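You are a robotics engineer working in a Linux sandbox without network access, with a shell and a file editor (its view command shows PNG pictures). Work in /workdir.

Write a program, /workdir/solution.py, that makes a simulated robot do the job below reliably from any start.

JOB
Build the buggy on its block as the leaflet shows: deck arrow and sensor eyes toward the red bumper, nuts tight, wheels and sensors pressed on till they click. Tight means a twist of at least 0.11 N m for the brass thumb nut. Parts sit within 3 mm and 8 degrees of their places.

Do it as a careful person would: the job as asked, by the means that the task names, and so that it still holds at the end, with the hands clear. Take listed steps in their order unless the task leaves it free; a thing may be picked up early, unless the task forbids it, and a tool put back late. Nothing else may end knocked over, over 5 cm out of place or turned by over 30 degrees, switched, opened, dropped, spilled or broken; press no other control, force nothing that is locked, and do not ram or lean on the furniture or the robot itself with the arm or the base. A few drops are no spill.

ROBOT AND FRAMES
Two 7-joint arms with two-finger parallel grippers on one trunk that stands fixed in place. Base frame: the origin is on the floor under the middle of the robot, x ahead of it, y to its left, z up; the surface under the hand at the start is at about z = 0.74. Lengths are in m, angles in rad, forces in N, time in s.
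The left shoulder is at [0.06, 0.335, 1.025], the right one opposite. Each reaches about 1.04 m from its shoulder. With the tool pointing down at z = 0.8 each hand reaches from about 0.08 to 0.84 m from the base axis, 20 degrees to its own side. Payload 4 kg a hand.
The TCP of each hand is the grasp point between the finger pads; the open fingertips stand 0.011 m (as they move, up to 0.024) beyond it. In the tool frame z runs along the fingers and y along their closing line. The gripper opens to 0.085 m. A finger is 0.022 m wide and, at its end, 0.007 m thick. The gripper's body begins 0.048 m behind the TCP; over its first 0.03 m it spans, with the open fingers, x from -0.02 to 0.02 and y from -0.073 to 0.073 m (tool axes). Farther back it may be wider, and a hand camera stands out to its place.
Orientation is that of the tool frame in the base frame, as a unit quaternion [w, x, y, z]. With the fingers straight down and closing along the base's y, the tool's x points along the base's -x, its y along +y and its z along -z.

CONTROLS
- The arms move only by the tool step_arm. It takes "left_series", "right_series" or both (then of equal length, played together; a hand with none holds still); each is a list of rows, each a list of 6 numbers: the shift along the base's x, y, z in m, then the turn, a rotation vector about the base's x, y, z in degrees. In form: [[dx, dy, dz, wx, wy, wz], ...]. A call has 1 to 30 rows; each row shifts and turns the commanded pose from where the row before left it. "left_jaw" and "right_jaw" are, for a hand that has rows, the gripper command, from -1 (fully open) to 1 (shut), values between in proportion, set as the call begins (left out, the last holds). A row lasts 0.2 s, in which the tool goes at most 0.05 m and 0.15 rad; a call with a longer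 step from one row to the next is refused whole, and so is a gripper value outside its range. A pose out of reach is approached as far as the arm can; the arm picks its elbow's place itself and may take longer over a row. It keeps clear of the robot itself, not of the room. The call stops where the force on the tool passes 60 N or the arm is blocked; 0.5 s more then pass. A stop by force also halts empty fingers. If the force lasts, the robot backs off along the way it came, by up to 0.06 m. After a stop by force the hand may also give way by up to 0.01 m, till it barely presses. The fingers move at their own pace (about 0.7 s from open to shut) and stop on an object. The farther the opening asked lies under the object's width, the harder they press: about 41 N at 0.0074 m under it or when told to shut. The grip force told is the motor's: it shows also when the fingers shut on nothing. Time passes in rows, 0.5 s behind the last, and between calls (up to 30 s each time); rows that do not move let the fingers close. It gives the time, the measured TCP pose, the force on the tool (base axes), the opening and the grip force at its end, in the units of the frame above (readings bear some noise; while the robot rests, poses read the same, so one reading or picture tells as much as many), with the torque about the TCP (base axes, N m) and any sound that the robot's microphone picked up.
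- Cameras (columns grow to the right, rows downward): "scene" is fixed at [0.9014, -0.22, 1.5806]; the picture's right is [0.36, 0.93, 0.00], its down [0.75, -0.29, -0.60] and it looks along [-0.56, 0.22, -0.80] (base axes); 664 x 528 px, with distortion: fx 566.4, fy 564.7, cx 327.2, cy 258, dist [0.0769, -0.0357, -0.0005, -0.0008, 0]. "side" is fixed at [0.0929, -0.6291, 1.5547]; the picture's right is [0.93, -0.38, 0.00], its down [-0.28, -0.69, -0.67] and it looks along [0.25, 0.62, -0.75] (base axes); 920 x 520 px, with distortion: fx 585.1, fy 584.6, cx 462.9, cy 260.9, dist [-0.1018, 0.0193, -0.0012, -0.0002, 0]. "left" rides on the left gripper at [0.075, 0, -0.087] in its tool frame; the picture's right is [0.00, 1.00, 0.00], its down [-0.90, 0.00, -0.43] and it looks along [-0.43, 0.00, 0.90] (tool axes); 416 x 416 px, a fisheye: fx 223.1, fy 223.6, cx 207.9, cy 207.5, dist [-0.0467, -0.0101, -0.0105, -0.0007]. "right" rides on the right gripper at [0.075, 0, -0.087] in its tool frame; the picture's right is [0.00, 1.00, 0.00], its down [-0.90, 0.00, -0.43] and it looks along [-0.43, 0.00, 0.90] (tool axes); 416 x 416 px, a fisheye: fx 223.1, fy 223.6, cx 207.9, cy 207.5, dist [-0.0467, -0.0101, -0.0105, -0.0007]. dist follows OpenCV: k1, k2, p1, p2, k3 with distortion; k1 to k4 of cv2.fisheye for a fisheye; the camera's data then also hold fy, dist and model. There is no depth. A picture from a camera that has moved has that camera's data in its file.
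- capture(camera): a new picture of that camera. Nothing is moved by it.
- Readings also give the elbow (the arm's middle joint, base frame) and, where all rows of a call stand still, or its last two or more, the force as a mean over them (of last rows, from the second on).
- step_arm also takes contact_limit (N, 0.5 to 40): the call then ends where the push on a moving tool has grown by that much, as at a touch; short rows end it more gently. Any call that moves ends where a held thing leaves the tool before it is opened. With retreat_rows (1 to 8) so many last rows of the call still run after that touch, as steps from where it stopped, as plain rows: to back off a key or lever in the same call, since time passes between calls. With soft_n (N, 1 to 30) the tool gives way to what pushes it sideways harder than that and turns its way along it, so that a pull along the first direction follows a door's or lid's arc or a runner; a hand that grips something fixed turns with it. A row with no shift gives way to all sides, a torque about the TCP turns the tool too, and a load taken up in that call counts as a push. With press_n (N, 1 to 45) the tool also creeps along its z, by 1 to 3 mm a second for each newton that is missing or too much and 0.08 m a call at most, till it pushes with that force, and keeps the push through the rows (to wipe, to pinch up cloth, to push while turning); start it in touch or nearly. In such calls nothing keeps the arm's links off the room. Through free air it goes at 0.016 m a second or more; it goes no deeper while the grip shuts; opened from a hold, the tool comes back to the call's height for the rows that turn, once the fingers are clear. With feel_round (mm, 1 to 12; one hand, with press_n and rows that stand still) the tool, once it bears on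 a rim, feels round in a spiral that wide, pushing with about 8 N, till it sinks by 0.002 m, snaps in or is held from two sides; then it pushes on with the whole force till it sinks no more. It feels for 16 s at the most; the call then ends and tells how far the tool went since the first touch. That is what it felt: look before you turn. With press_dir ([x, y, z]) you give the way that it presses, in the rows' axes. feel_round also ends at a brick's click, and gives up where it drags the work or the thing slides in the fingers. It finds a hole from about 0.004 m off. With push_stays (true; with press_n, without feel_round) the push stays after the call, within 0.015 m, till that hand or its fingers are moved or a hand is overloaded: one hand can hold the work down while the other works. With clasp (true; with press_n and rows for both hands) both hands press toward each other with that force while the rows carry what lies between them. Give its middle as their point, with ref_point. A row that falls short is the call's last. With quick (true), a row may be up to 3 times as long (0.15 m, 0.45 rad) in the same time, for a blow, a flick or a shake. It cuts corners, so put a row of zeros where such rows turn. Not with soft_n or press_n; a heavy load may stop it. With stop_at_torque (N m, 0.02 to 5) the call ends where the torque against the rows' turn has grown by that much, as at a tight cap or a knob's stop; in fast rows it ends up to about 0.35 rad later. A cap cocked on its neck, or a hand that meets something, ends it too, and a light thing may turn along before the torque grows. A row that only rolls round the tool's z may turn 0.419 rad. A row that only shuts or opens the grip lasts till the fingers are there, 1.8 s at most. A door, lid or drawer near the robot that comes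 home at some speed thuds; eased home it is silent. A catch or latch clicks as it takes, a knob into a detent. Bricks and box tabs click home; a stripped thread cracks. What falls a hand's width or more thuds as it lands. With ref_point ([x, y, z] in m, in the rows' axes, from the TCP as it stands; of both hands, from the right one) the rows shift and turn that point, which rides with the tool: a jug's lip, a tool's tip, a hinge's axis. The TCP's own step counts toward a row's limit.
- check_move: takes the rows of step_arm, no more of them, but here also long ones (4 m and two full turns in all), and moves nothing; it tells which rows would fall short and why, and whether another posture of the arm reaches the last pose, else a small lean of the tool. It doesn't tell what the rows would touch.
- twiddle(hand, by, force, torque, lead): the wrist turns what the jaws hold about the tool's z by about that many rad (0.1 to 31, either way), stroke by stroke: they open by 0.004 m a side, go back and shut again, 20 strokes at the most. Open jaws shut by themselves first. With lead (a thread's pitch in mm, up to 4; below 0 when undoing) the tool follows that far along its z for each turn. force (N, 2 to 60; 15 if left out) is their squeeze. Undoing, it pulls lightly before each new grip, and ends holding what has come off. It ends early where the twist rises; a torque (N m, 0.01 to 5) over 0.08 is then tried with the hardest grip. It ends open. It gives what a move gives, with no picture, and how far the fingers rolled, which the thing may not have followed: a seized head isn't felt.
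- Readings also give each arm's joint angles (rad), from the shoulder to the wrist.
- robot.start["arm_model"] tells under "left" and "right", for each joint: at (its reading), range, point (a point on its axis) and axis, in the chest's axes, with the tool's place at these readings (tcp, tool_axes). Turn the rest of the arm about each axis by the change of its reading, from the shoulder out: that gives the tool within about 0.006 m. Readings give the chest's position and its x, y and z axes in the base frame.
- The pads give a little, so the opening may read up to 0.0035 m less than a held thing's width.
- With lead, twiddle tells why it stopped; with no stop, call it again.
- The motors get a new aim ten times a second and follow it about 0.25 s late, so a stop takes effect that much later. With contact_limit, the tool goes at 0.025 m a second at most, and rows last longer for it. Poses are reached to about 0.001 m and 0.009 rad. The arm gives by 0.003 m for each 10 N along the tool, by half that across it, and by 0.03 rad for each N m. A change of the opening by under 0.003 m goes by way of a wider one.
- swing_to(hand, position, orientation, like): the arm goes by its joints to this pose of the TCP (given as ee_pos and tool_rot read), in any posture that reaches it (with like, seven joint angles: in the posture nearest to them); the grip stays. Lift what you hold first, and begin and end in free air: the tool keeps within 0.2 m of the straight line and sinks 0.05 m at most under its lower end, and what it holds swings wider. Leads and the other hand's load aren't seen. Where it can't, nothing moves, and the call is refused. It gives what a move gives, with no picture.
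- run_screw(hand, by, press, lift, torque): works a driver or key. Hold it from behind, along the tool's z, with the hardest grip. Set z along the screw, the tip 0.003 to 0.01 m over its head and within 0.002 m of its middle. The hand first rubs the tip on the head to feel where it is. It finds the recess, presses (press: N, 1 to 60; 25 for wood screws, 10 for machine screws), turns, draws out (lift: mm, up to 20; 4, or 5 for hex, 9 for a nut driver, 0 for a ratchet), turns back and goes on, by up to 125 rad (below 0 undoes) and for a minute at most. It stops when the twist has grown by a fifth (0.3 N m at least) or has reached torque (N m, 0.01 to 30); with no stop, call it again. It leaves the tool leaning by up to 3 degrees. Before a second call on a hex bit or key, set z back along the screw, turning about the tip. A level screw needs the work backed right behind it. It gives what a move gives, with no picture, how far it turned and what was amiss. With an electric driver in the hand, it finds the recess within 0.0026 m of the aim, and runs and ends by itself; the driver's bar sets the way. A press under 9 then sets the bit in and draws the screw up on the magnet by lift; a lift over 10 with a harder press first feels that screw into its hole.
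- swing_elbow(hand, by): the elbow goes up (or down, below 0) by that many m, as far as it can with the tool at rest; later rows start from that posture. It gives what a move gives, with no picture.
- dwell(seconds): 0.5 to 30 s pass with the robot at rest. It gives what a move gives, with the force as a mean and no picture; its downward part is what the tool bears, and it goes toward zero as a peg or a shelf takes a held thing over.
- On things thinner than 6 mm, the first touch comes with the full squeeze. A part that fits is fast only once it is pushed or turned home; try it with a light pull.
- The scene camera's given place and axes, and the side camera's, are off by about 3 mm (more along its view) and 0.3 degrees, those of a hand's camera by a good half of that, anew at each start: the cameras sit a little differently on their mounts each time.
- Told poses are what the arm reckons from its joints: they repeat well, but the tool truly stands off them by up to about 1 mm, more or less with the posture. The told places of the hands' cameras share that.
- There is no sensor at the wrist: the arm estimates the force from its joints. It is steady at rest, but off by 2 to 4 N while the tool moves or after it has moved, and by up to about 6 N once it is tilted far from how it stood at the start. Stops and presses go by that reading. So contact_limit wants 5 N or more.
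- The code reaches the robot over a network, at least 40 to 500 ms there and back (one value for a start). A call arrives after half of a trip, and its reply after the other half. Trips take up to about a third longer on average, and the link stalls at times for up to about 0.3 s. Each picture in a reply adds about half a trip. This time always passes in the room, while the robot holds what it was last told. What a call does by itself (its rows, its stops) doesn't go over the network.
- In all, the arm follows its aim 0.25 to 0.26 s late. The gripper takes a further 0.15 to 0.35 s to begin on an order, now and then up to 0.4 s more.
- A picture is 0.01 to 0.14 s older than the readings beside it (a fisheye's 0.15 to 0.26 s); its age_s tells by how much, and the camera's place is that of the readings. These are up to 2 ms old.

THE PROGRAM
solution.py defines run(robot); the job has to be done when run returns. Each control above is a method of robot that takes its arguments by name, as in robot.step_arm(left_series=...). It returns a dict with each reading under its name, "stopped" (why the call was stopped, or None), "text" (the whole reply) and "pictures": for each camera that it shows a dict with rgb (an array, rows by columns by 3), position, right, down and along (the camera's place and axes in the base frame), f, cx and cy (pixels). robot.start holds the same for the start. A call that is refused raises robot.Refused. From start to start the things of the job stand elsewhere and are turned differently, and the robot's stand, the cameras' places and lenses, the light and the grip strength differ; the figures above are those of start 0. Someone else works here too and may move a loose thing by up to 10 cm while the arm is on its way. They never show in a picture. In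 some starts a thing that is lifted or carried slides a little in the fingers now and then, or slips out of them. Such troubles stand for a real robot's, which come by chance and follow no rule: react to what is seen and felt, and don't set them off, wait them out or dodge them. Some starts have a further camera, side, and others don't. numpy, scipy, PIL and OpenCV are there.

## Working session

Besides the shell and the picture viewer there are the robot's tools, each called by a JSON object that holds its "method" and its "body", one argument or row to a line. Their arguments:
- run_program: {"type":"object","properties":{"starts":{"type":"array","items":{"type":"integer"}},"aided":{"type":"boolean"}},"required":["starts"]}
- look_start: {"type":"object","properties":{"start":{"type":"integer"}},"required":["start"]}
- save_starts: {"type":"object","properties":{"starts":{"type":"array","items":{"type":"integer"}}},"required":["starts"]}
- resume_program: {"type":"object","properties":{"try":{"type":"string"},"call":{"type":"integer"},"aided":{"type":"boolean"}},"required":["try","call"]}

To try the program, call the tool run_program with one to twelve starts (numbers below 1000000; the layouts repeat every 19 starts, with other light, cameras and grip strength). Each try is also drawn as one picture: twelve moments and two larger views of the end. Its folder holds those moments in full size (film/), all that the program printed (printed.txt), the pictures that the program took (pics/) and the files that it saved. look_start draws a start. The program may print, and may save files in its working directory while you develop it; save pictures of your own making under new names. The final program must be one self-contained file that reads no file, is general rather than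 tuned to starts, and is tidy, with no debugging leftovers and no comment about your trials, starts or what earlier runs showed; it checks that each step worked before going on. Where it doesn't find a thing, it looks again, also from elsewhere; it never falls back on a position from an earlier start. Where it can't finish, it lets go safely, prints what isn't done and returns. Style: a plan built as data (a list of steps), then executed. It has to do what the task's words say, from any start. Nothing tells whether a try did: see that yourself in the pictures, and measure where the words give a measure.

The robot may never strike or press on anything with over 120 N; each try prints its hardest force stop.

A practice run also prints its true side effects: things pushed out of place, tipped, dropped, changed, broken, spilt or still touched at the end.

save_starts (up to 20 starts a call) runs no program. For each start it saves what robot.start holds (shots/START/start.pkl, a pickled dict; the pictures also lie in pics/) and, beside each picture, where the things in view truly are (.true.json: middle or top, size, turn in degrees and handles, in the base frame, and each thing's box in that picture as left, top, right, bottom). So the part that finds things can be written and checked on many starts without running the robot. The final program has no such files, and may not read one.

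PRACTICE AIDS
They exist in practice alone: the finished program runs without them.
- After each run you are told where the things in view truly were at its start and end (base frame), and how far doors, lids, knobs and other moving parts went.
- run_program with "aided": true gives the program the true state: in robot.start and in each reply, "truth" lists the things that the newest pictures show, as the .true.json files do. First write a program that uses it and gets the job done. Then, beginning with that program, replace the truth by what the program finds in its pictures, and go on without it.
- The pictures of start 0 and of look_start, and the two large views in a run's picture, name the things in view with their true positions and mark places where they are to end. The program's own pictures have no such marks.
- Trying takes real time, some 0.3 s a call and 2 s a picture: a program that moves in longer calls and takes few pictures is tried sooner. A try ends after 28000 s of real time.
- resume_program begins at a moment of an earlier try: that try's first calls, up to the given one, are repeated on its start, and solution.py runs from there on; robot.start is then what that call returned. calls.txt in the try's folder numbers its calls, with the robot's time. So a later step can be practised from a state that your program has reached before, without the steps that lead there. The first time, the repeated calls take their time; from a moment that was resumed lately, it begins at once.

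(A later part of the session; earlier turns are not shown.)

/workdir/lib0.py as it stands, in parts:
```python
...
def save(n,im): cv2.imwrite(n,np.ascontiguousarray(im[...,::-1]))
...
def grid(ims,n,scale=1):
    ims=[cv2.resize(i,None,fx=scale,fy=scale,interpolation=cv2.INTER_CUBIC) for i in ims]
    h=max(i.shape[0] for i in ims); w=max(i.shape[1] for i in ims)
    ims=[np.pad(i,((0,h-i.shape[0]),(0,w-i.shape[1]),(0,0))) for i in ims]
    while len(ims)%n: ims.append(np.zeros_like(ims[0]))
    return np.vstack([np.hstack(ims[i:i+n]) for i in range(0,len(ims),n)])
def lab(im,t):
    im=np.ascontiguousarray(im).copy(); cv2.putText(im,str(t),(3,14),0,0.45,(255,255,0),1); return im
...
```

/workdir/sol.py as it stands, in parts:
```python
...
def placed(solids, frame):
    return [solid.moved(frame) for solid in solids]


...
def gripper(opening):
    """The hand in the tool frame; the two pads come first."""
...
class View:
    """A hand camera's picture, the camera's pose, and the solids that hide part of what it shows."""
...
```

```bash
cd /workdir && ls && wc -l src/*.py && cat src/00_geometry.py src/10_models.py
```

```text
build.sh
dev.py
ex2.py
ex_base.py
lib0.py
pics
runs
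shots
sol.py
solution.py
src
start0
t_survey.py
v
  190 src/00_geometry.py
   72 src/10_models.py
  162 src/20_vision.py
  133 src/30_hand.py
  557 total
"""Builds the robot buggy on its block, in the order of its leaflet.

Every part is a small model of boxes and cylinders. The hand cameras find a part by its colour, then fit the
model's edges to the picture. The same models serve to plan grips that touch nothing else.
Lengths are in metres; the models are written in millimetres. Poses are 4 x 4 matrices.
"""
from dataclasses import dataclass, field

import cv2
import numpy as np
from scipy.optimize import least_squares
from scipy.spatial.transform import Rotation

MM = 0.001
X, Y, Z = np.eye(3)


# ---------------------------------------------------------------- geometry

def turn(axis, degrees):
    return Rotation.from_rotvec(np.radians(degrees) * np.asarray(axis, float)).as_matrix()


def pose(position=(0, 0, 0), rotation=np.eye(3)):
    result = np.eye(4)
    result[:3, :3], result[:3, 3] = rotation, position
    return result


def pose_mm(x, y, z, rotation=np.eye(3)):
    return pose(np.array([x, y, z]) * MM, rotation)


def inverse(frame):
    return pose(-frame[:3, :3].T @ frame[:3, 3], frame[:3, :3].T)


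def carry(frame, points):
    return np.asarray(points) @ frame[:3, :3].T + frame[:3, 3]


def shifted(frame, by):
    return pose(frame[:3, 3] + by, frame[:3, :3])


def unit(vectors):
    return vectors / (np.linalg.norm(vectors, axis=-1, keepdims=True) + 1e-12)


def rotvec(rotation):
    return Rotation.from_matrix(rotation).as_rotvec()


def swing(start, end):
    """The least rotation that takes one direction to another."""
    axis = np.cross(start, end)
    if np.linalg.norm(axis) < 1e-9:
        axis = np.cross(start, X if abs(start[0]) < 0.9 else Y)
    return turn(unit(axis), angle_between(start, end))


def angle_between(a, b):
    return np.degrees(np.arctan2(np.linalg.norm(np.cross(a, b)), np.dot(a, b)))


def nudged(frame, step):
    """The frame shifted by step[:3] and turned about its own origin by step[3:], in the outer axes."""
    return pose(frame[:3, 3] + step[:3], Rotation.from_rotvec(step[3:]).as_matrix() @ frame[:3, :3])


def difference(frame, reference):
    """The step that nudges the reference onto the frame."""
    return np.r_[frame[:3, 3] - reference[:3, 3], rotvec(frame[:3, :3] @ reference[:3, :3].T)]


def distance(a, b):
    return np.linalg.norm(a[:3, 3] - b[:3, 3])


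@dataclass(eq=False)
class Solid:
    """A box, or a cylinder along its own z. Vague solids hide and obstruct, but their edges aren't fitted."""
    frame: np.ndarray
    half: np.ndarray
    is_round: bool
    colour: str = ""
    vague: bool = False

    def moved(self, frame):
        return Solid(frame @ self.frame, self.half, self.is_round, self.colour, self.vague)

    def hit(self, eye, rays):
        """How far each ray from the eye goes till it meets the solid (inf for never), and which face it meets."""
        start = (eye - self.frame[:3, 3]) @ self.frame[:3, :3]
        rays = rays @ self.frame[:3, :3] + 1e-12
        a, b = (-self.half - start) / rays, (self.half - start) / rays
        near, far = np.minimum(a, b), np.maximum(a, b)
        if self.is_round:
            square = (rays[:, :2] ** 2).sum(1)
            middle = -(rays[:, :2] @ start[:2]) / square
            reach = middle ** 2 - (start[:2] @ start[:2] - self.half[0] ** 2) / square
            root = np.sqrt(np.abs(reach)) * np.sign(reach)
            near[:, :2], far[:, :2] = (middle - root)[:, None], (middle + root)[:, None]
        entry = near.max(1)
        return np.where((entry < far.min(1)) & (entry > 0), entry, np.inf), near.argmax(1)

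    def gap(self, points):
        """Each point's distance from the solid, below zero inside."""
        local = np.abs((points - self.frame[:3, 3]) @ self.frame[:3, :3])
        if self.is_round:
            over = np.stack([np.hypot(local[:, 0], local[:, 1]), local[:, 2]], 1) - self.half[1:]
        else:
            over = local - self.half
        return np.linalg.norm(np.maximum(over, 0), axis=1) + np.minimum(over.max(1), 0)

    def corners(self):
        if self.is_round:
            angles = np.linspace(0, 2 * np.pi, 24, endpoint=False)
            section = np.stack([np.cos(angles), np.sin(angles)], 1)
        else:
            section = np.array([[1, 1], [1, -1], [-1, -1], [-1, 1]])
        return carry(self.frame, np.array([(*s, end) for end in (-1, 1) for s in section]) * self.half)

    def skin(self, spacing):
        """Points all over the surface."""
        ticks = [np.linspace(-h, h, int(2 * h / spacing) + 2) for h in self.half]
        points = np.stack(np.meshgrid(*ticks, indexing="ij"), -1).reshape(-1, 3)
        points = points[(np.abs(points) > self.half - 1e-9).any(1)]
        if self.is_round:
            points[:, :2] = unit(points[:, :2]) * np.abs(points[:, :2]).max(1, keepdims=True)
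        return carry(self.frame, points)

    def edges(self, eye, spacing):
        """Points on the edges, and on a cylinder's outline as the eye sees it, with their tangents."""
        points, tangents = [], []

        def line(middle, axis):
            length = self.half[axis] - min(3 * MM, 0.2 * self.half[axis])
            if length > 0.5 * MM:
                along = np.linspace(-length, length, int(2 * length / spacing) + 2)
                points.append(middle + along[:, None] * np.eye(3)[axis])
                tangents.append(np.tile(np.eye(3)[axis], (len(along), 1)))

        if self.is_round:
            radius = self.half[0]
            angles = np.linspace(0, 2 * np.pi, max(12, int(2 * np.pi * radius / spacing)), endpoint=False)
            ring = np.stack([np.cos(angles), np.sin(angles), 0 * angles], 1)
            for end in (-1, 1):
                points.append(ring * radius + end * self.half[2] * Z)
                tangents.append(np.cross(Z, ring))
            local = (eye - self.frame[:3, 3]) @ self.frame[:3, :3]
            off_axis = np.hypot(*local[:2])
            if off_axis > radius:
                for side in (-1, 1):
                    at = np.arctan2(local[1], local[0]) + side * np.arccos(radius / off_axis)
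                    line(radius * np.array([np.cos(at), np.sin(at), 0]), 2)
        else:
            for axis in range(3):
                for signs in ((1, 1), (1, -1), (-1, 1), (-1, -1)):
                    line(np.insert(signs, axis, 0) * self.half, axis)
        return carry(self.frame, np.vstack(points)), np.vstack(tangents) @ self.frame[:3, :3].T


def box(x, y, z, colour="", vague=False):
    """A box from its three ranges in millimetres."""
    ranges = np.array([x, y, z], float) * MM
    return Solid(pose(ranges.mean(1)), np.abs(ranges[:, 1] - ranges[:, 0]) / 2, False, colour, vague)


def rod(diameter, span, colour="", at=(0, 0, 0), axis=Z, vague=False):
    """A cylinder that covers a span along an axis through a point, in millimetres."""
    middle = (np.array(at) + np.mean(span) * axis) * MM
    half = np.array([diameter, diameter, abs(span[1] - span[0])]) * MM / 2
    return Solid(pose(middle, swing(Z, axis)), half, True, colour, vague)


def placed(solids, frame):
    return [solid.moved(frame) for solid in solids]


def first_hit(solids, eye, rays):
    """For each ray the distance to the nearest solid, its index (-1 for none) and its face."""
    depth, index, face = np.full(len(rays), np.inf), np.full(len(rays), -1), np.zeros(len(rays), int)
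    for i, solid in enumerate(solids):
        entry, side = solid.hit(eye, rays)
        nearer = entry < depth
        depth[nearer], index[nearer], face[nearer] = entry[nearer], i, side[nearer]
    return depth, index, face


# ---------------------------------------------------------------- the kit, in its own frames

SIDES = (1, -1)
STUDS = [(85 * a, 36 * b) for a in SIDES for b in SIDES]

# Chassis and deck: x toward the red bumper, z up, the origin in the middle of the plate's top.
CHASSIS = [
    box((-96, 96), (-53, 53), (-4, 0), "blue"),
    box((-85, 85), (-40, 40), (-26, -4), vague=True),
    box((96, 101), (-30, 30), (-4, 4), "red"),
    *[box((-38, 38), (19.5 * b, 22.2 * b), (0, 5), "black") for b in SIDES],
    *[box((35 * a, 38 * a), (-22.2, 22.2), (0, 5), "black") for a in SIDES],
    *[box((-77, 77), (y * b, (y + 2.7) * b), (0, 5), "black") for y in (28, 50.5) for b in SIDES],
    *[box(x, (28 * b, 53.2 * b), (0, 5), "black") for x in ((-77, -74), (-7.3, 7.3), (74, 77)) for b in SIDES],
    *[rod(4, (0, 34), "steel", (x, y, 0), vague=True) for x, y in STUDS],
]
DECK = [
    box((-96, 96), (-50, 50), (-4, 0), "orange"),
    box((-31, -5), (-13, 13), (0, 25), "black"),
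    box((11, 58), (-21.5, 21.5), (0, 5), "green", vague=True),
    box((76.5, 80.5), (-6.2, 6.2), (0, 8), "black"),
    *[rod(5.7, (0, 0.02), "black", (x, y, 0)) for x, y in STUDS],
]
BATTERY = [box((-34, 34), (-18.5, 18.5), (-9.5, 9.5), "purple"), box((-21, 21), (-10.5, 10.5), (9.5, 9.52), "white")]
# Motor: x toward the gear end, the shaft along y.
MOTOR = [
    box((-3.5, 32.5), (-9.3, 9.3), (-11, 11), "yellow"),
    box((-14.5, -3.5), (-9, 9), (-10, 10), "yellow", vague=True),
    box((-31, -14.5), (-7.5, 7.5), (-10, 10), "steel", vague=True),
    rod(5.4, (9.3, 23.3), "white", (20.5, 0, 0), Y),
]
SPACER = [rod(12, (-11.5, 11.5), "white"), rod(5, (-11.52, 11.52), "black")]
NUT = [rod(16, (-5, 5), "brass"), rod(5, (-5.02, 5.02), "black")]
# Wheel: z out of the hub's socket.
WHEEL = [rod(60, (-11, 11), "black"), rod(47, (-11.02, 11.02), "grey"), rod(11, (11, 14), "grey", vague=True)]
# Scanner and sonar: the origin where they come to rest on their sockets; the sonar's eyes look along x.
SCANNER = [
    rod(44, (0, 14), "black"), rod(40, (14, 26), "black", vague=True), rod(42, (26, 28), "black"),
    rod(24, (28, 28.3), "red"), rod(11.5, (-9, 0), "black"),
]
SONAR = [
    box((-0.8, 0.8), (-22.5, 22.5), (2.5, 22.5), "blue"),
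    *[rod(16, (0.8, 12.8), "steel", (0, 13 * b, 12.5), X) for b in SIDES],
    box((-1.25, 1.25), (-5, 5), (0, 2.5), "black", vague=True),
    box((-0.3, 0.3), (-4.2, 4.2), (-6.5, 0), vague=True),
]

DOWN = np.diag([-1.0, 1.0, -1.0])
FULL_OPENING = 0.085


def fingertip(opening):
    """How far beyond the TCP the fingers end; their linkage carries them forward as they shut."""
    return np.interp(opening, np.array([0, 21, 38, 50, 60, 70, 85]) * MM,
                     np.array([23.7, 23.7, 22.4, 20.6, 18.6, 16, 10.8]) * MM)


def gripper(opening):
    """The hand in the tool frame; the two pads come first."""
    w, tip = opening / 2 / MM, fingertip(opening) / MM
    fingers = [((-11, 11), (w, w + 7.3), (tip - 38, tip)),
               ((-9, 9), (w + 7, w + 13.5), (tip - 42, tip - 5.5)),
               ((-19.5, 19.5), (w, w + 16), (tip - 56, tip - 38)),
               ((-14, 14), (w + 14, w + 31), (tip - 64, tip - 42)),
               ((-14, 14), (w + 10, 64 + w / 4), (-92, tip - 62))]
    return [box(x, (y[0] * side, y[1] * side), z) for x, y, z in fingers for side in SIDES] + [
        box((-20, 20), (-40, 40), (-80, -48)),
        rod(86, (-160, -72)),
        box((45, 98), (-18, 18), (-122, -82)),
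        box((-48, 85), (-48, 48), (-330, -150))]
```

```bash
cd /workdir && cat src/20_vision.py src/30_hand.py
```

```text
# ---------------------------------------------------------------- seeing

def ramp(value, low, high):
    return np.clip((value - low) / (high - low), 0, 1)


class View:
    """A hand camera's picture, the camera's pose, and the solids that hide part of what it shows."""

    def __init__(self, picture, mount=np.eye(4), hiders=()):
        axes = np.stack([picture["right"], picture["down"], picture["along"]], 1)
        self.told = pose(picture["position"], Rotation.from_matrix(axes).as_matrix())
        self.frame = self.told @ mount
        self.focal = np.array([picture["f"], picture["fy"]])
        self.centre = np.array([picture["cx"], picture["cy"]])
        self.lens = np.asarray(picture["dist"], float)[:4]
        self.rgb = np.asarray(picture["rgb"], np.float32)
        self.hiders = list(hiders)
        self.balance = np.ones(3, np.float32)
        self.maps = {}

    @property
    def eye(self):
        return self.frame[:3, 3]

    def project(self, points):
        local = (points - self.eye) @ self.frame[:3, :3]
        radius = np.hypot(local[..., 0], local[..., 1]) + 1e-12
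        angle = np.minimum(np.arctan2(radius, local[..., 2]), 1.3)
        bent = angle * np.polyval([*self.lens[::-1], 1], angle ** 2)
        return self.centre + self.focal * local[..., :2] * (bent / radius)[..., None]

    def rays(self, pixels):
        flat = ((np.asarray(pixels, float) - self.centre) / self.focal).reshape(-1, 1, 2)
        flat = cv2.fisheye.undistortPoints(flat, np.eye(3), self.lens).reshape(-1, 2)
        return unit(np.c_[flat, np.ones(len(flat))]) @ self.frame[:3, :3].T

    def on_level(self, pixels, height):
        rays = self.rays(pixels)
        return self.eye + rays * ((height - self.eye[2]) / np.minimum(rays[:, 2], -0.05))[:, None]

    def shows(self, points):
        """Which of these points lie in the picture with nothing known in front of them."""
        pixels = self.project(points)
        inside = (np.abs(pixels - self.centre) < 0.97 * self.centre).all(1)
        inside &= np.linalg.norm((pixels - self.centre) / self.focal, axis=1) < 0.97
        depth = first_hit(self.hiders, self.eye, unit(points - self.eye))[0]
        return inside & (depth > np.linalg.norm(points - self.eye, axis=1) - 0.5 * MM)

    def likeness(self, colour):
        """How much each pixel looks like a colour of the kit, from 0 to 1."""
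        if colour not in self.maps:
            r, g, b = np.log(cv2.GaussianBlur(self.rgb, (0, 0), 0.6) * self.balance + 6).transpose(2, 0, 1)
            light = np.maximum(np.maximum(r, g), b)
            spread = light - np.minimum(np.minimum(r, g), b)
            self.maps[colour] = {
                "blue": lambda: ramp(b - r, 0.2, 0.6) * ramp(b - g, 0.05, 0.25) * ramp(g - r, 0, 0.15),
                "purple": lambda: ramp(r - g, 0.05, 0.3) * ramp(b - g, 0.1, 0.4),
                "red": lambda: ramp(r - g, 0.35, 0.7) * ramp(g - b, 0.35, 0.15) * ramp(r - b, 0.2, 0.5),
                "orange": lambda: ramp(r - g, 0.2, 0.45) * ramp(g - b, 0.05, 0.25),
                "yellow": lambda: ramp(g - b, 0.35, 0.7) * ramp(r - g, -0.05, 0.08) * ramp(r - g, 0.5, 0.35),
                "brass": lambda: ramp(g - b, 0.35, 0.6) * ramp(r - g, -0.15, -0.02) * ramp(r - g, 0.4, 0.25),
                "white": lambda: ramp(spread, 0.24, 0.14) * ramp(light, 4.1, 4.6),
                "black": lambda: ramp(light, 4.5, 4.1) * ramp(spread, 0.5, 0.3),
            }[colour]().astype(np.float32)
        return self.maps[colour]


def sample(image, pixels):
    pixels = pixels.astype(np.float32)
    return cv2.remap(image, pixels[..., 0], pixels[..., 1], cv2.INTER_LINEAR, borderMode=cv2.BORDER_REPLICATE)


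def visible_edges(view, solids, frame, colour, spacing=2.5):
    """Points on the model's edges that the view should show, some pixels apart, in the model's frame.

    With them come their tangents, and whether the model's key colour begins (1) or ends (-1) across each.
    """
    eye = carry(inverse(frame), view.eye)
    pixel = np.linalg.norm(eye) / view.focal[0]
    found = [solid.edges(eye, spacing * pixel) for solid in solids if not solid.vague]
    points, tangents = (np.vstack(part) for part in zip(*found))
    rays = unit(points - eye)
    clear = first_hit(solids, eye, rays)[0] > np.linalg.norm(points - eye, axis=1) - 0.3 * MM
    clear &= np.linalg.norm(np.cross(rays, tangents), axis=1) > 0.25
    points, tangents, rays = points[clear], tangents[clear], rays[clear]
    across = unit(np.cross(rays, tangents))
    colours = np.array([solid.colour for solid in solids] + ["nothing"])
    sides, keep = [], np.ones(len(points), bool)
    for side in (-1, 1):
        _, near, face = first_hit(solids, eye, unit(rays + side * across * 0.2 / view.focal[0]))
        _, farther, _ = first_hit(solids, eye, unit(rays + side * across * 1.5 / view.focal[0]))
        keep &= (colours[near] == colours[farther]) & view.shows(carry(frame, points + side * across * 3 * pixel))
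        sides.append((colours[near], np.where(near < 0, 0, face)))
    (before, face_before), (after, face_after) = sides
    keep &= (before != after) | (face_before != face_after)
    change = (after == colour).astype(int) - (before == colour)
    return points[keep], tangents[keep], across[keep], change[keep], (before == after)[keep]


def find_edges(view, frame, edges, colour, reach):
    """Searches across each model edge: its pixel, the way across, how far off the real edge is, and how clear."""
    points, tangents, across, change, crease = edges
    pixels = view.project(carry(frame, points))
    along = unit(view.project(carry(frame, points + 1e-4 * tangents)) - pixels)
    normals = along[:, ::-1] * [1, -1]
    normals *= np.sign(((view.project(carry(frame, points + 1e-4 * across)) - pixels) * normals).sum(1))[:, None]
    offsets = np.arange(-np.ceil(reach) - 2, np.ceil(reach) + 2.1, 0.5)
    lines = pixels[:, None] + offsets[:, None] * normals[:, None]
    profile = sum(sample(view.rgb, lines + k * along[:, None]) for k in (-0.8, 0, 0.8)) / 3
    key = sample(view.likeness(colour), lines)
    slope = np.linalg.norm(profile[:, 5:-1] + profile[:, 4:-2] - profile[:, 2:-4] - profile[:, 1:-5], axis=2)
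    contrast = slope / (profile[:, 3:-3].sum(2) + 60)
    agreement = np.where(change[:, None] == 0, 0.6, 0.3 + 1.2 * change[:, None] * (key[:, 6:] - key[:, :-6]))
    strength = ramp(contrast, 0.05, 0.35) * np.clip(agreement, 0.02, 1) * np.where(crease, 0.5, 1)[:, None]
    peak = (slope[:, 1:-1] >= slope[:, :-2]) & (slope[:, 1:-1] > slope[:, 2:])
    offsets = offsets[4:-4]
    merit = peak * strength[:, 1:-1] * np.exp(-(offsets / reach) ** 2)
    row, best = np.arange(len(points)), merit.argmax(1)
    left, middle, right = (slope[row, best + k] for k in range(3))
    fraction = np.clip(0.25 * (left - right) / np.minimum(left - 2 * middle + right, -1e-6), -0.25, 0.25)
    return pixels, normals, offsets[best] + fraction, strength[row, best + 1] * peak[row, best]


@dataclass
class Fit:
    frame: np.ndarray
    support: float      # the share of the expected edges that the pictures bear out
    count: int


def fit(views, solids, colour, start, spread, reach=6.0, axes=np.eye(3)):
    """Fits a model's pose to the views. Spread tells how far it may shift along, and turn about, the axes."""
    frame = start
    basis = np.kron(np.eye(2), axes) * np.r_[np.array(spread[:3]) * MM, np.radians(spread[3:])]
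    state, support, count = np.zeros(6), 0.0, 0
    for width in [w for w in (16, 11, 8, 6, 4, 3, 2) if w <= reach] + [1.5, 1.2]:
        all_edges = [visible_edges(view, solids, frame, colour) for view in views]
        count = sum(len(edges[0]) for edges in all_edges)
        if count < 8:
            return Fit(frame, 0.0, count)
        for _ in range(2):
            slopes, misses, weights, worth = [], [], [], 0.0
            for view, edges in zip(views, all_edges):
                if len(edges[0]):
                    pixels, normals, miss, weight = find_edges(view, frame, edges, colour, width)
                    moved = [view.project(carry(nudged(frame, 1e-5 * step), edges[0])) for step in np.eye(6)]
                    slopes.append(np.stack([((m - pixels) * normals).sum(1) for m in moved], 1) / 1e-5 @ basis)
                    misses.append(miss)
                    weights.append(weight)
                    worth += (np.where(edges[3] == 0, 0.6, 1) * np.where(edges[4], 0.5, 1)).sum()
            slopes, misses, weights = np.vstack(slopes), np.concatenate(misses), np.concatenate(weights)
            step = np.zeros(6)
            for scale in np.array([0.8, 0.5, 0.35, 0.3]) * width:
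                trust = weights / (1 + ((misses - slopes @ step) / scale) ** 2) / max(0.5, 0.3 * width) ** 2
                step = np.linalg.solve(slopes.T * trust @ slopes + np.eye(6), slopes.T * trust @ misses - state)
            state += step
            frame = nudged(start, basis @ state)
            support = (weights * np.exp(-((misses - slopes @ step) / 0.9) ** 2)).sum() / worth
    return Fit(frame, support, count)


# ---------------------------------------------------------------- moving

STILL = [0.0] * 6
UPPER_ARM, FOREARM, WRIST_TO_TCP = 0.421, 0.314, 0.31


class Trouble(Exception):
    """A step didn't work; it may work when tried anew."""


def tool_rotation(yaw, lean=(0, 0, 0)):
    """Fingers down, turned by yaw degrees, then leant by a rotation vector in degrees."""
    return Rotation.from_rotvec(np.radians(lean)).as_matrix() @ turn(Z, yaw) @ DOWN


def yaw_and_lean(rotation):
    lean = swing(-Z, rotation[:, 2])
    flat = lean.T @ rotation @ DOWN
    return np.degrees(np.arctan2(flat[1, 0], flat[0, 0])), np.degrees(rotvec(lean))


def wrapped(degrees):
    return (degrees + 180) % 360 - 180


class Hand:
    """One arm with its gripper and camera."""

    def __init__(self, robot, name):
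        self.robot, self.name, self.reading = robot, name, robot.start
        model = robot.start["arm_model"][name]
        self.shoulder = np.array(robot.start["chest position"]) + model["point"][1]
        self.roll_sign = -np.sign(np.dot(model["axis"][6], np.array(model["tool_axes"])[:, 2]))
        self.aim = self.tool
        self.camera = inverse(self.tool) @ View(robot.start["pictures"][name]).told
        self.mount, self.balance = np.eye(4), np.ones(3, np.float32)

    @property
    def tool(self):
        w, x, y, z = self.reading[self.name + "_tool_rot"]
        return pose(self.reading[self.name + "_ee_pos"], Rotation.from_quat([x, y, z, w]).as_matrix())

    @property
    def opening(self):
        return self.reading[self.name + "_grip_width"]

    @property
    def force(self):
        return np.array(self.reading[self.name + "_ft_force"])

    def posture(self, tool):
        """With the elbow up: the wrist's distance from the shoulder, its bend, and its roll from mid-range."""
        to_wrist = tool[:3, 3] - WRIST_TO_TCP * tool[:3, 2] - self.shoulder
        span, way = np.linalg.norm(to_wrist), unit(to_wrist)
        along = np.clip((span ** 2 + FOREARM ** 2 - UPPER_ARM ** 2) / (2 * span * FOREARM), -1, 1)
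        forearm = along * way - np.sqrt(1 - along ** 2) * unit(Z - way * way[2])
        local = forearm @ tool[:3, :3]
        return span, angle_between(forearm, tool[:3, 2]), np.degrees(np.arctan2(local[1], local[0]))

    def strain(self, tool):
        """How awkward a pose is for the arm: 0 is easy, and from 10 on it is likely out of reach."""
        span, bend, roll = self.posture(tool)
        return (10 * ramp(span, 0.33, 0.245) ** 2 + 10 * ramp(span, 0.66, 0.728) ** 2 + 10 * ramp(bend, 95, 118) ** 2
                + 5 * ramp(bend, 30, 5) ** 2 + 10 * ramp(abs(roll), 110, 175) ** 2)

    def route(self, waypoints, start=None):
        """Poses close together through the waypoints, with the wrist rolling the way that its range allows."""
        here = self.aim if start is None else start
        roll = self.posture(here)[2]
        if start is None:
            roll = np.degrees(self.roll_sign * self.reading[self.name + "_joint angles"][6])
        poses = [here]
        for goal, step in waypoints:
            (yaw, lean), (goal_yaw, goal_lean) = yaw_and_lean(here[:3, :3]), yaw_and_lean(goal[:3, :3])
            by, goal_roll = wrapped(goal_yaw - yaw), self.posture(goal)[2]
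            if abs(by) > 20:
                by += 360 * np.round((goal_roll - roll - by) / 360)
            roll = goal_roll if abs(by) > 20 else roll + wrapped(goal_roll - roll)
            count = max(distance(goal, here) / step, (abs(by) + np.linalg.norm(goal_lean - lean)) / 8.2)
            count = int(np.ceil(count + 1e-6))
            for k in np.arange(1, count + 1) / count:
                poses.append(pose(here[:3, 3] + k * (goal[:3, 3] - here[:3, 3]),
                                  tool_rotation(yaw + k * by, lean + k * (goal_lean - lean))))
            here = goal
        return poses

    @staticmethod
    def rows(poses):
        steps = np.array([difference(after, before) for before, after in zip(poses, poses[1:])])
        return np.c_[steps[:, :3], np.degrees(steps[:, 3:])].tolist()

    def can_follow(self, poses):
        """Asks the robot whether the arm gets through these poses, the first of which is the present aim."""
        picks = np.unique(np.linspace(0, len(poses) - 1, 30).round().astype(int))
        try:
            reply = self.robot.check_move(**{self.name + "_series": self.rows([poses[i] for i in picks])})
        except self.robot.Refused:
            return False
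        return "fall short" not in reply["text"]

    def call(self, control, **arguments):
        self.reading = getattr(self.robot, control)(**arguments)
        return self.reading

    def play(self, rows, opening=None, **options):
        """Runs rows, and tells whether they ran to their end."""
        if opening is not None:
            options[self.name + "_jaw"] = float(np.clip(1 - 2 * opening / FULL_OPENING, -1, 1))
        for first in range(0, len(rows), 30):
            self.call("step_arm", **{self.name + "_series": rows[first:first + 30]}, **options)
            for row in rows[first:first + 30]:
                self.aim = nudged(self.aim, np.r_[row[:3], np.radians(row[3:])])
            off = difference(self.tool, self.aim)
            astray = np.linalg.norm(off[:3]) > 4 * MM or np.linalg.norm(off[3:]) > 0.04
            if self.reading["stopped"] or astray:
                self.aim = self.tool
                return False
        return True

    def move(self, *waypoints, opening=None, rest=0, **options):
        """Goes through waypoints, each a pose and the length of a row on the way to it."""
        return self.play(self.rows(self.route(waypoints)) + [STILL] * rest, opening, **options)

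    def set_opening(self, opening):
        self.play([STILL], opening)

    def look(self):
        picture = self.robot.capture(camera=self.name)["pictures"][self.name]
        view = View(picture, self.mount, placed(gripper(self.opening)[:-2], self.tool))
        view.balance, view.tool = self.balance, self.tool
        return view
```

```bash
cd /workdir && cat t_survey.py dev.py build.sh && ls runs && ls runs/006_start2 runs/006_start2/pics | head -90
```

```text
import pickle, time
def find_chassis(view):
    level=0.74+0.036
    xs,ys=np.meshgrid(np.arange(0.1,0.9,0.002),np.arange(-0.7,0.7,0.002),indexing='ij')
    P=np.stack([xs,ys,0*xs+level],-1)
    blue=sample(view.likeness('blue'),view.project(P))*view.shows(P.reshape(-1,3)).reshape(xs.shape)
    m=cv2.morphologyEx((blue>0.3).astype(np.uint8),cv2.MORPH_CLOSE,np.ones((9,9)))
    best=None
    for c in cv2.findContours(m,cv2.RETR_EXTERNAL,cv2.CHAIN_APPROX_NONE)[0]:
        if cv2.contourArea(c)<2500: continue
        (cx,cy),(a,b),ang=cv2.minAreaRect(P[c[:,0,1],c[:,0,0],:2].astype(np.float32))
        for yaw in (ang+90*(b>a),ang+90*(b>a)+180):
            f=fit([view],CHASSIS,'blue',pose((cx,cy,level-0.002),turn(Z,yaw)),(10,10,8,0.3,0.3,4),6)
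            red=sample(view.likeness('red'),view.project(carry(f.frame,[[0.0985,y,0.004] for y in(-.02,0,.02)]))[None]).mean()
            print('chassis',f.frame[:3,3],f.support,red)
            if best is None or f.support+red>best[0]: best=(f.support+red,f.frame)
    return best[1]
def run(robot):
    hands={n:Hand(robot,n) for n in('left','right')}; L,R=hands['left'],hands['right']
    log=[]
    def go(h,p,yaw,lean=(0,0,0),tag=None,opening=None):
        g=pose(p,tool_rotation(yaw,lean)); ok=h.move((g,0.045),rest=2 if tag else 0,opening=opening)
        r=h.reading
        print(h.name,tag,np.round(p,3),yaw,lean,ok,r['time'],np.round(h.posture(g),2),np.round(np.degrees(r[h.name+'_joint angles'])),r[h.name+'_elbow'],'' if ok else r['text'][-300:])
        if tag:
            v=h.look(); log.append((h.name,tag,v,h.opening)); return v
    park={'left':(0.42,0.42,1.02),'right':(0.42,-0.56,1.02)}
    go(L,park['left'],180)
    v=go(R,(0.42,-0.1,1.03),200,tag='over')
    C=find_chassis(v); c=C[:3,3]
    for h,s in((R,-1),(L,1)):
        az=30*-s
        for yaw,lean in((az+80,(0,0,0)),(az+130,(25,0,0)),(az+180,(0,0,0)),(az+230,(-25,0,0)),(az+280,(0,0,0))):
            Rr=tool_rotation(yaw,lean)
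            go(h,c-Rr@[0.055,0,0.075],yaw,lean,'cal')
        go(h,c+[0,0,0.06],az+280,opening=0.004)
        go(h,c+[0,0,0.031],az+280)
        h.move((pose(c+[0,0,0.015],h.aim[:3,:3]),0.002),contact_limit=6)
        print('touch',h.tool[:3,3],h.force); log.append((h.name,'touch',h.tool,h.opening))
        go(h,c+[0,0,0.1],az+280,opening=0.085)
        for dx,dy in((-0.13,0.1),(-0.13,0.33),(0.08,0.33),(0.08,0.1)):
            yaw=270 if s<0 else 90
            go(h,(max(c[0]+dx,0.33),c[1]+s*(dy-0.04),0.93),yaw,tag='survey')
        go(h,park[h.name],180)
    for l in log:
        if isinstance(l[2],View): l[2].maps={}; l[2].rgb=l[2].rgb.astype(np.uint8); l[2].hiders=[]
    pickle.dump([(a,b,c.__dict__ if isinstance(c,View) else c,d) for a,b,c,d in log],open('log.pkl','wb'))
from lib0 import loadpic,save,grid,lab,glob,json,pickle,os
import lib0
from sol import *
np.set_printoptions(precision=4,suppress=True,linewidth=170)
CAM=pose((0.075,0,-0.087),Rotation.from_matrix(np.array([[0,1,0],[-0.9026,0,-0.4305],[-0.4305,0,0.9026]]).T).as_matrix())
def pic(run,n): return loadpic(glob.glob('runs/%03d_*/pics/%03d_*.png'%(run,n))[0])
def V(run,n,w=0.085,mount=np.eye(4)):
    v=View(pic(run,n),mount); v.hiders=placed(gripper(w),v.told@inverse(CAM))[:-2]; return v
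def overlay(v,solids,frame,colour,size=500,margin=10,text='',gamma=0.75):
    e=visible_edges(v,solids,frame,colour)
    allp=v.project(np.vstack([s.corners() for s in placed(solids,frame)]))
    lo=np.clip(allp.min(0)-margin,0,415); hi=np.clip(allp.max(0)+margin,0,415); c=(lo+hi)/2; k=size/max((hi-lo).max(),20)
    M=np.array([[k,0,size/2-k*c[0]],[0,k,size/2-k*c[1]]])
    im=cv2.warpAffine((255*(v.rgb/255)**gamma).astype(np.uint8),M,(size,size),flags=cv2.INTER_CUBIC)
    if len(e[0]):
        px,n,miss,w=find_edges(v,frame,e,colour,2)
        for a,b,ww in zip(px,px+n*miss[:,None],w):
            a=tuple(np.round((a@M[:,:2].T+M[:,2])*16).astype(int)); b=tuple(np.round((b@M[:,:2].T+M[:,2])*16).astype(int))
            if ww>0.1: cv2.line(im,a,b,(255,0,255),1,cv2.LINE_AA,4)
            cv2.circle(im,a,16,(0,255,0) if ww>0.1 else (255,0,0),-1,cv2.LINE_AA,4)
    return lab(im,text)
def desc(T):
    return '(%.1f %.1f %.1f) yaw %.2f tilt %.2f'%(*(T[:3,3]*1000),np.degrees(np.arctan2(T[1,0],T[0,0])),angle_between(T[:3,2],Z))
#!/bin/bash
# build.sh [extra dev files...]
cd /workdir; cat src/*.py > sol.py; cat sol.py "$@" > solution.py
002_start0
003_start0
004_start0
005_start0
006_start2
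006_start4
006_start5
runs/006_start2:
calls.txt
film
film.png
log.pkl
pics
printed.txt
solution.py

runs/006_start2/pics:
000_left.json
000_left.png
000_right.json
000_right.png
000_scene.json
000_scene.png
000_side.json
000_side.png
005_right.json
005_right.png
007_right.json
007_right.png
010_right.json
010_right.png
012_right.json
012_right.png
015_right.json
015_right.png
017_right.json
017_right.png
025_right.json
025_right.png
027_right.json
027_right.png
030_right.json
030_right.png
032_right.json
032_right.png
036_left.json
036_left.png
039_left.json
039_left.png
041_left.json
041_left.png
044_left.json
044_left.png
046_left.json
046_left.png
054_left.json
054_left.png
056_left.json
056_left.png
059_left.json
059_left.png
061_left.json
061_left.png
```

```bash
cd /workdir && cat lib0.py | head -80; cat runs/006_start2/calls.txt | cut -c1-200 | head -30; ls start0/pics pics | head -30
```

```text
import pickle, numpy as np, cv2
def project(p, X):
    X=np.asarray(X,float); d=X-np.asarray(p['position'])
    x=d@np.asarray(p['right']); y=d@np.asarray(p['down']); z=d@np.asarray(p['along'])
    k=np.asarray(p.get('dist',[0]*5))
    if p.get('model')=='fisheye':
        r=np.hypot(x,y)+1e-12; th=np.arctan2(r,z); t2=th*th
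        s=th*(1+t2*(k[0]+t2*(k[1]+t2*(k[2]+t2*k[3]))))/r
        u,v=x*s,y*s
        bad=th>1.25
    else:
        a,b=x/z,y/z; r2=a*a+b*b; g=1+r2*(k[0]+r2*(k[1]+r2*k[4]))
        u=a*g+2*k[2]*a*b+k[3]*(r2+2*a*a); v=b*g+k[2]*(r2+2*b*b)+2*k[3]*a*b
        bad=(z<0)|(r2>1.5)
    uv=np.stack([p['cx']+p['f']*u,p['cy']+p.get('fy',p['f'])*v],-1)
    uv[bad]=-1000
    return uv
def ortho(p,x0,x1,y0,y1,z,res):
    xs=np.arange(x1,x0,-res); ys=np.arange(y1,y0,-res)
    X=np.stack([np.repeat(xs[:,None],len(ys),1),np.repeat(ys[None],len(xs),0),np.full((len(xs),len(ys)),z)],-1)
    uv=project(p,X).astype(np.float32)
    return cv2.remap(p['rgb'],uv[...,0],uv[...,1],cv2.INTER_CUBIC)
def save(n,im): cv2.imwrite(n,np.ascontiguousarray(im[...,::-1]))
import json,glob,os
def loadpic(f):
    p=json.load(open(f[:-4]+'.json')); p['rgb']=cv2.imread(f)[...,::-1].copy()
    for k in('position','right','down','along','dist'): p[k]=np.array(p[k],float)
    return p
def grid(ims,n,scale=1):
    ims=[cv2.resize(i,None,fx=scale,fy=scale,interpolation=cv2.INTER_CUBIC) for i in ims]
    h=max(i.shape[0] for i in ims); w=max(i.shape[1] for i in ims)
    ims=[np.pad(i,((0,h-i.shape[0]),(0,w-i.shape[1]),(0,0))) for i in ims]
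    while len(ims)%n: ims.append(np.zeros_like(ims[0]))
    return np.vstack([np.hstack(ims[i:i+n]) for i in range(0,len(ims),n)])
def lab(im,t):
    im=np.ascontiguousarray(im).copy(); cv2.putText(im,str(t),(3,14),0,0.45,(255,255,0),1); return im
def pinhole(p,target=None,fov=60,n=600,up=None,uv=None):
    """re-render a picture as a pinhole view toward target"""
    if uv is not None: a=ray(p,uv)
    else: a=np.asarray(target,float)-p['position']
    a=a/np.linalg.norm(a)
    dn=p['down'] if up is None else -np.asarray(up,float)
    r=np.cross(dn,a); r/=np.linalg.norm(r); dn=np.cross(a,r)
    t=np.tan(np.radians(fov/2)); g=(np.arange(n)-(n-1)/2)/(n/2)*t
    X=p['position']+a+g[None,:,None]*r+g[:,None,None]*dn
    m=project(p,X).astype(np.float32)
    return cv2.remap(p['rgb'],m[...,0],m[...,1],cv2.INTER_CUBIC)
def ray(p,uv):
    uv=np.asarray(uv,float); sh=uv.shape[:-1]; uv=uv.reshape(-1,1,2)
    K=np.array([[p['f'],0,p['cx']],[0,p.get('fy',p['f']),p['cy']],[0,0,1]])
    if p.get('model')=='fisheye': n=cv2.fisheye.undistortPoints(uv,K,np.asarray(p['dist'],float)[:4])
    else: n=cv2.undistortPoints(uv,K,np.asarray(p['dist'],float))
    n=n.reshape(-1,2); d=n[:,:1]*p['right']+n[:,1:]*p['down']+p['along']
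    return (d/np.linalg.norm(d,axis=1,keepdims=True)).reshape(sh+(3,))
def ortho_ax(p,x0,x1,y0,y1,z,res,tick=0.01):
    im=ortho(p,x0,x1,y0,y1,z,res).copy()
    for x in np.arange(np.ceil(x0/tick)*tick,x1,tick):
        r=int(round((x1-x)/res)); cv2.line(im,(0,r),(8,r),(255,255,0),1); cv2.putText(im,'%d'%round(x*1000),(10,r+4),0,0.35,(255,255,0),1)
    for y in np.arange(np.ceil(y0/tick)*tick,y1,tick):
        c=int(round((y1-y)/res)); cv2.line(im,(c,0),(c,8),(255,255,0),1); cv2.putText(im,'%d'%round(y*1000),(c-10,20),0,0.35,(255,255,0),1)
    return im
def tri(obs):
    A=np.zeros((3,3)); b=np.zeros(3)
    for p,uv in obs:
        d=ray(p,uv); M=np.eye(3)-np.outer(d,d); A+=M; b+=M@p['position']
    X=np.linalg.solve(A,b)
    return X,[float(np.round(np.linalg.norm(project(p,X[None])[0]-uv),2)) for p,uv in obs]
def sweep(ps,x,y,half,zs,res=0.0004):
    """height at which a patch agrees best between views"""
    out=[]
    for z in zs:
        o=[ortho(p,x-half[0],x+half[0],y-half[1],y+half[1],z,res).astype(float) for p in ps]
        o=[cv2.GaussianBlur(a,(0,0),1)-cv2.GaussianBlur(a,(0,0),5) for a in o]
        o=[a/np.sqrt((a*a).sum()) for a in o]
        out.append(np.mean([(o[i]*o[j]).sum() for i in range(len(o)) for j in range(i)]))
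    i=int(np.argmax(out)); return round(float(zs[i]),4),round(float(out[i]),2)
def planeview(p,o,ex,ey,r,res,tick=0.01):
    """view of the plane through o; r=(a0,a1,b0,b1) along ex (columns) and ey (rows)"""
    a=np.arange(r[0],r[1],res); b=np.arange(r[2],r[3],res)
    X=np.asarray(o)+a[None,:,None]*np.asarray(ex)+b[:,None,None]*np.asarray(ey)
1 5.2 s step_arm
2 10.4 s step_arm
3 10.6 s capture
4 14.3 s step_arm
5 14.6 s capture
6 17.2 s step_arm
7 17.5 s capture
8 20.7 s step_arm
9 20.9 s capture
10 22.8 s step_arm
11 23.0 s capture
12 26.4 s step_arm
13 26.6 s capture
14 28.4 s step_arm
15 29.4 s step_arm
16 31.4 s step_arm
17 33.0 s step_arm
18 35.2 s step_arm
19 35.4 s capture
20 37.8 s step_arm
21 38.0 s capture
22 40.3 s step_arm
23 40.5 s capture
24 42.9 s step_arm
25 43.2 s capture
26 46.3 s step_arm
27 50.6 s step_arm
28 50.9 s capture
29 54.1 s step_arm
30 54.3 s capture
pics:

start0/pics:
000_left.json
000_left.png
000_right.json
000_right.png
000_scene.json
000_scene.png
000_side.json
000_side.png
```

View /workdir/start0/pics/000_scene.png

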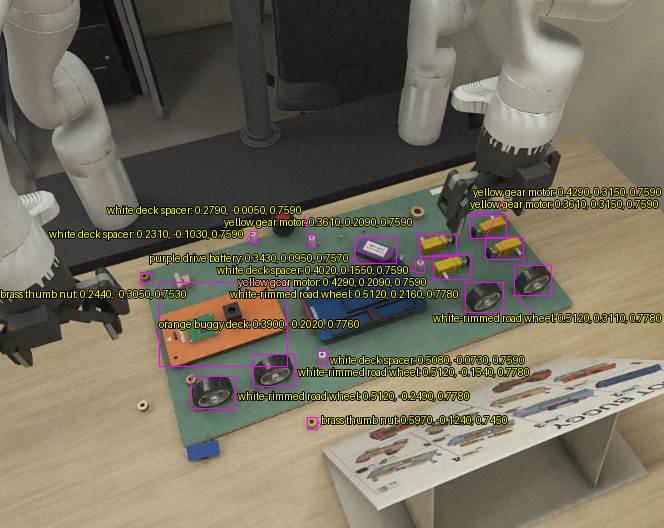

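```bash
cd /workdir && cat >> dev.py <<'EOF'
def loadlog(d):
    out=[]
    for h,tag,o,w in pickle.load(open('runs/%s/log.pkl'%d,'rb')):
        if isinstance(o,dict):
            v=View.__new__(View); v.__dict__.update(o); v.rgb=v.rgb.astype(np.float32); v.maps={}
            v.hiders=placed(gripper(w)[:-2],v.tool); v.hand=h; v.tag=tag; v.opening=w; o=v
        out.append((h,tag,o,w))
    return out
EOF
python3 -c "
from dev import *
for s in (2,4,5):
    L=loadlog('006_start%d'%s)
    ims=[lab(o.rgb.astype(np.uint8),'%d %s %s'%(i,h,t)) for i,(h,t,o,w) in enumerate(L) if t!='touch']
    save('v/a%d.png'%s,grid(ims,5,0.9))
"
```

```text
(no output)
```

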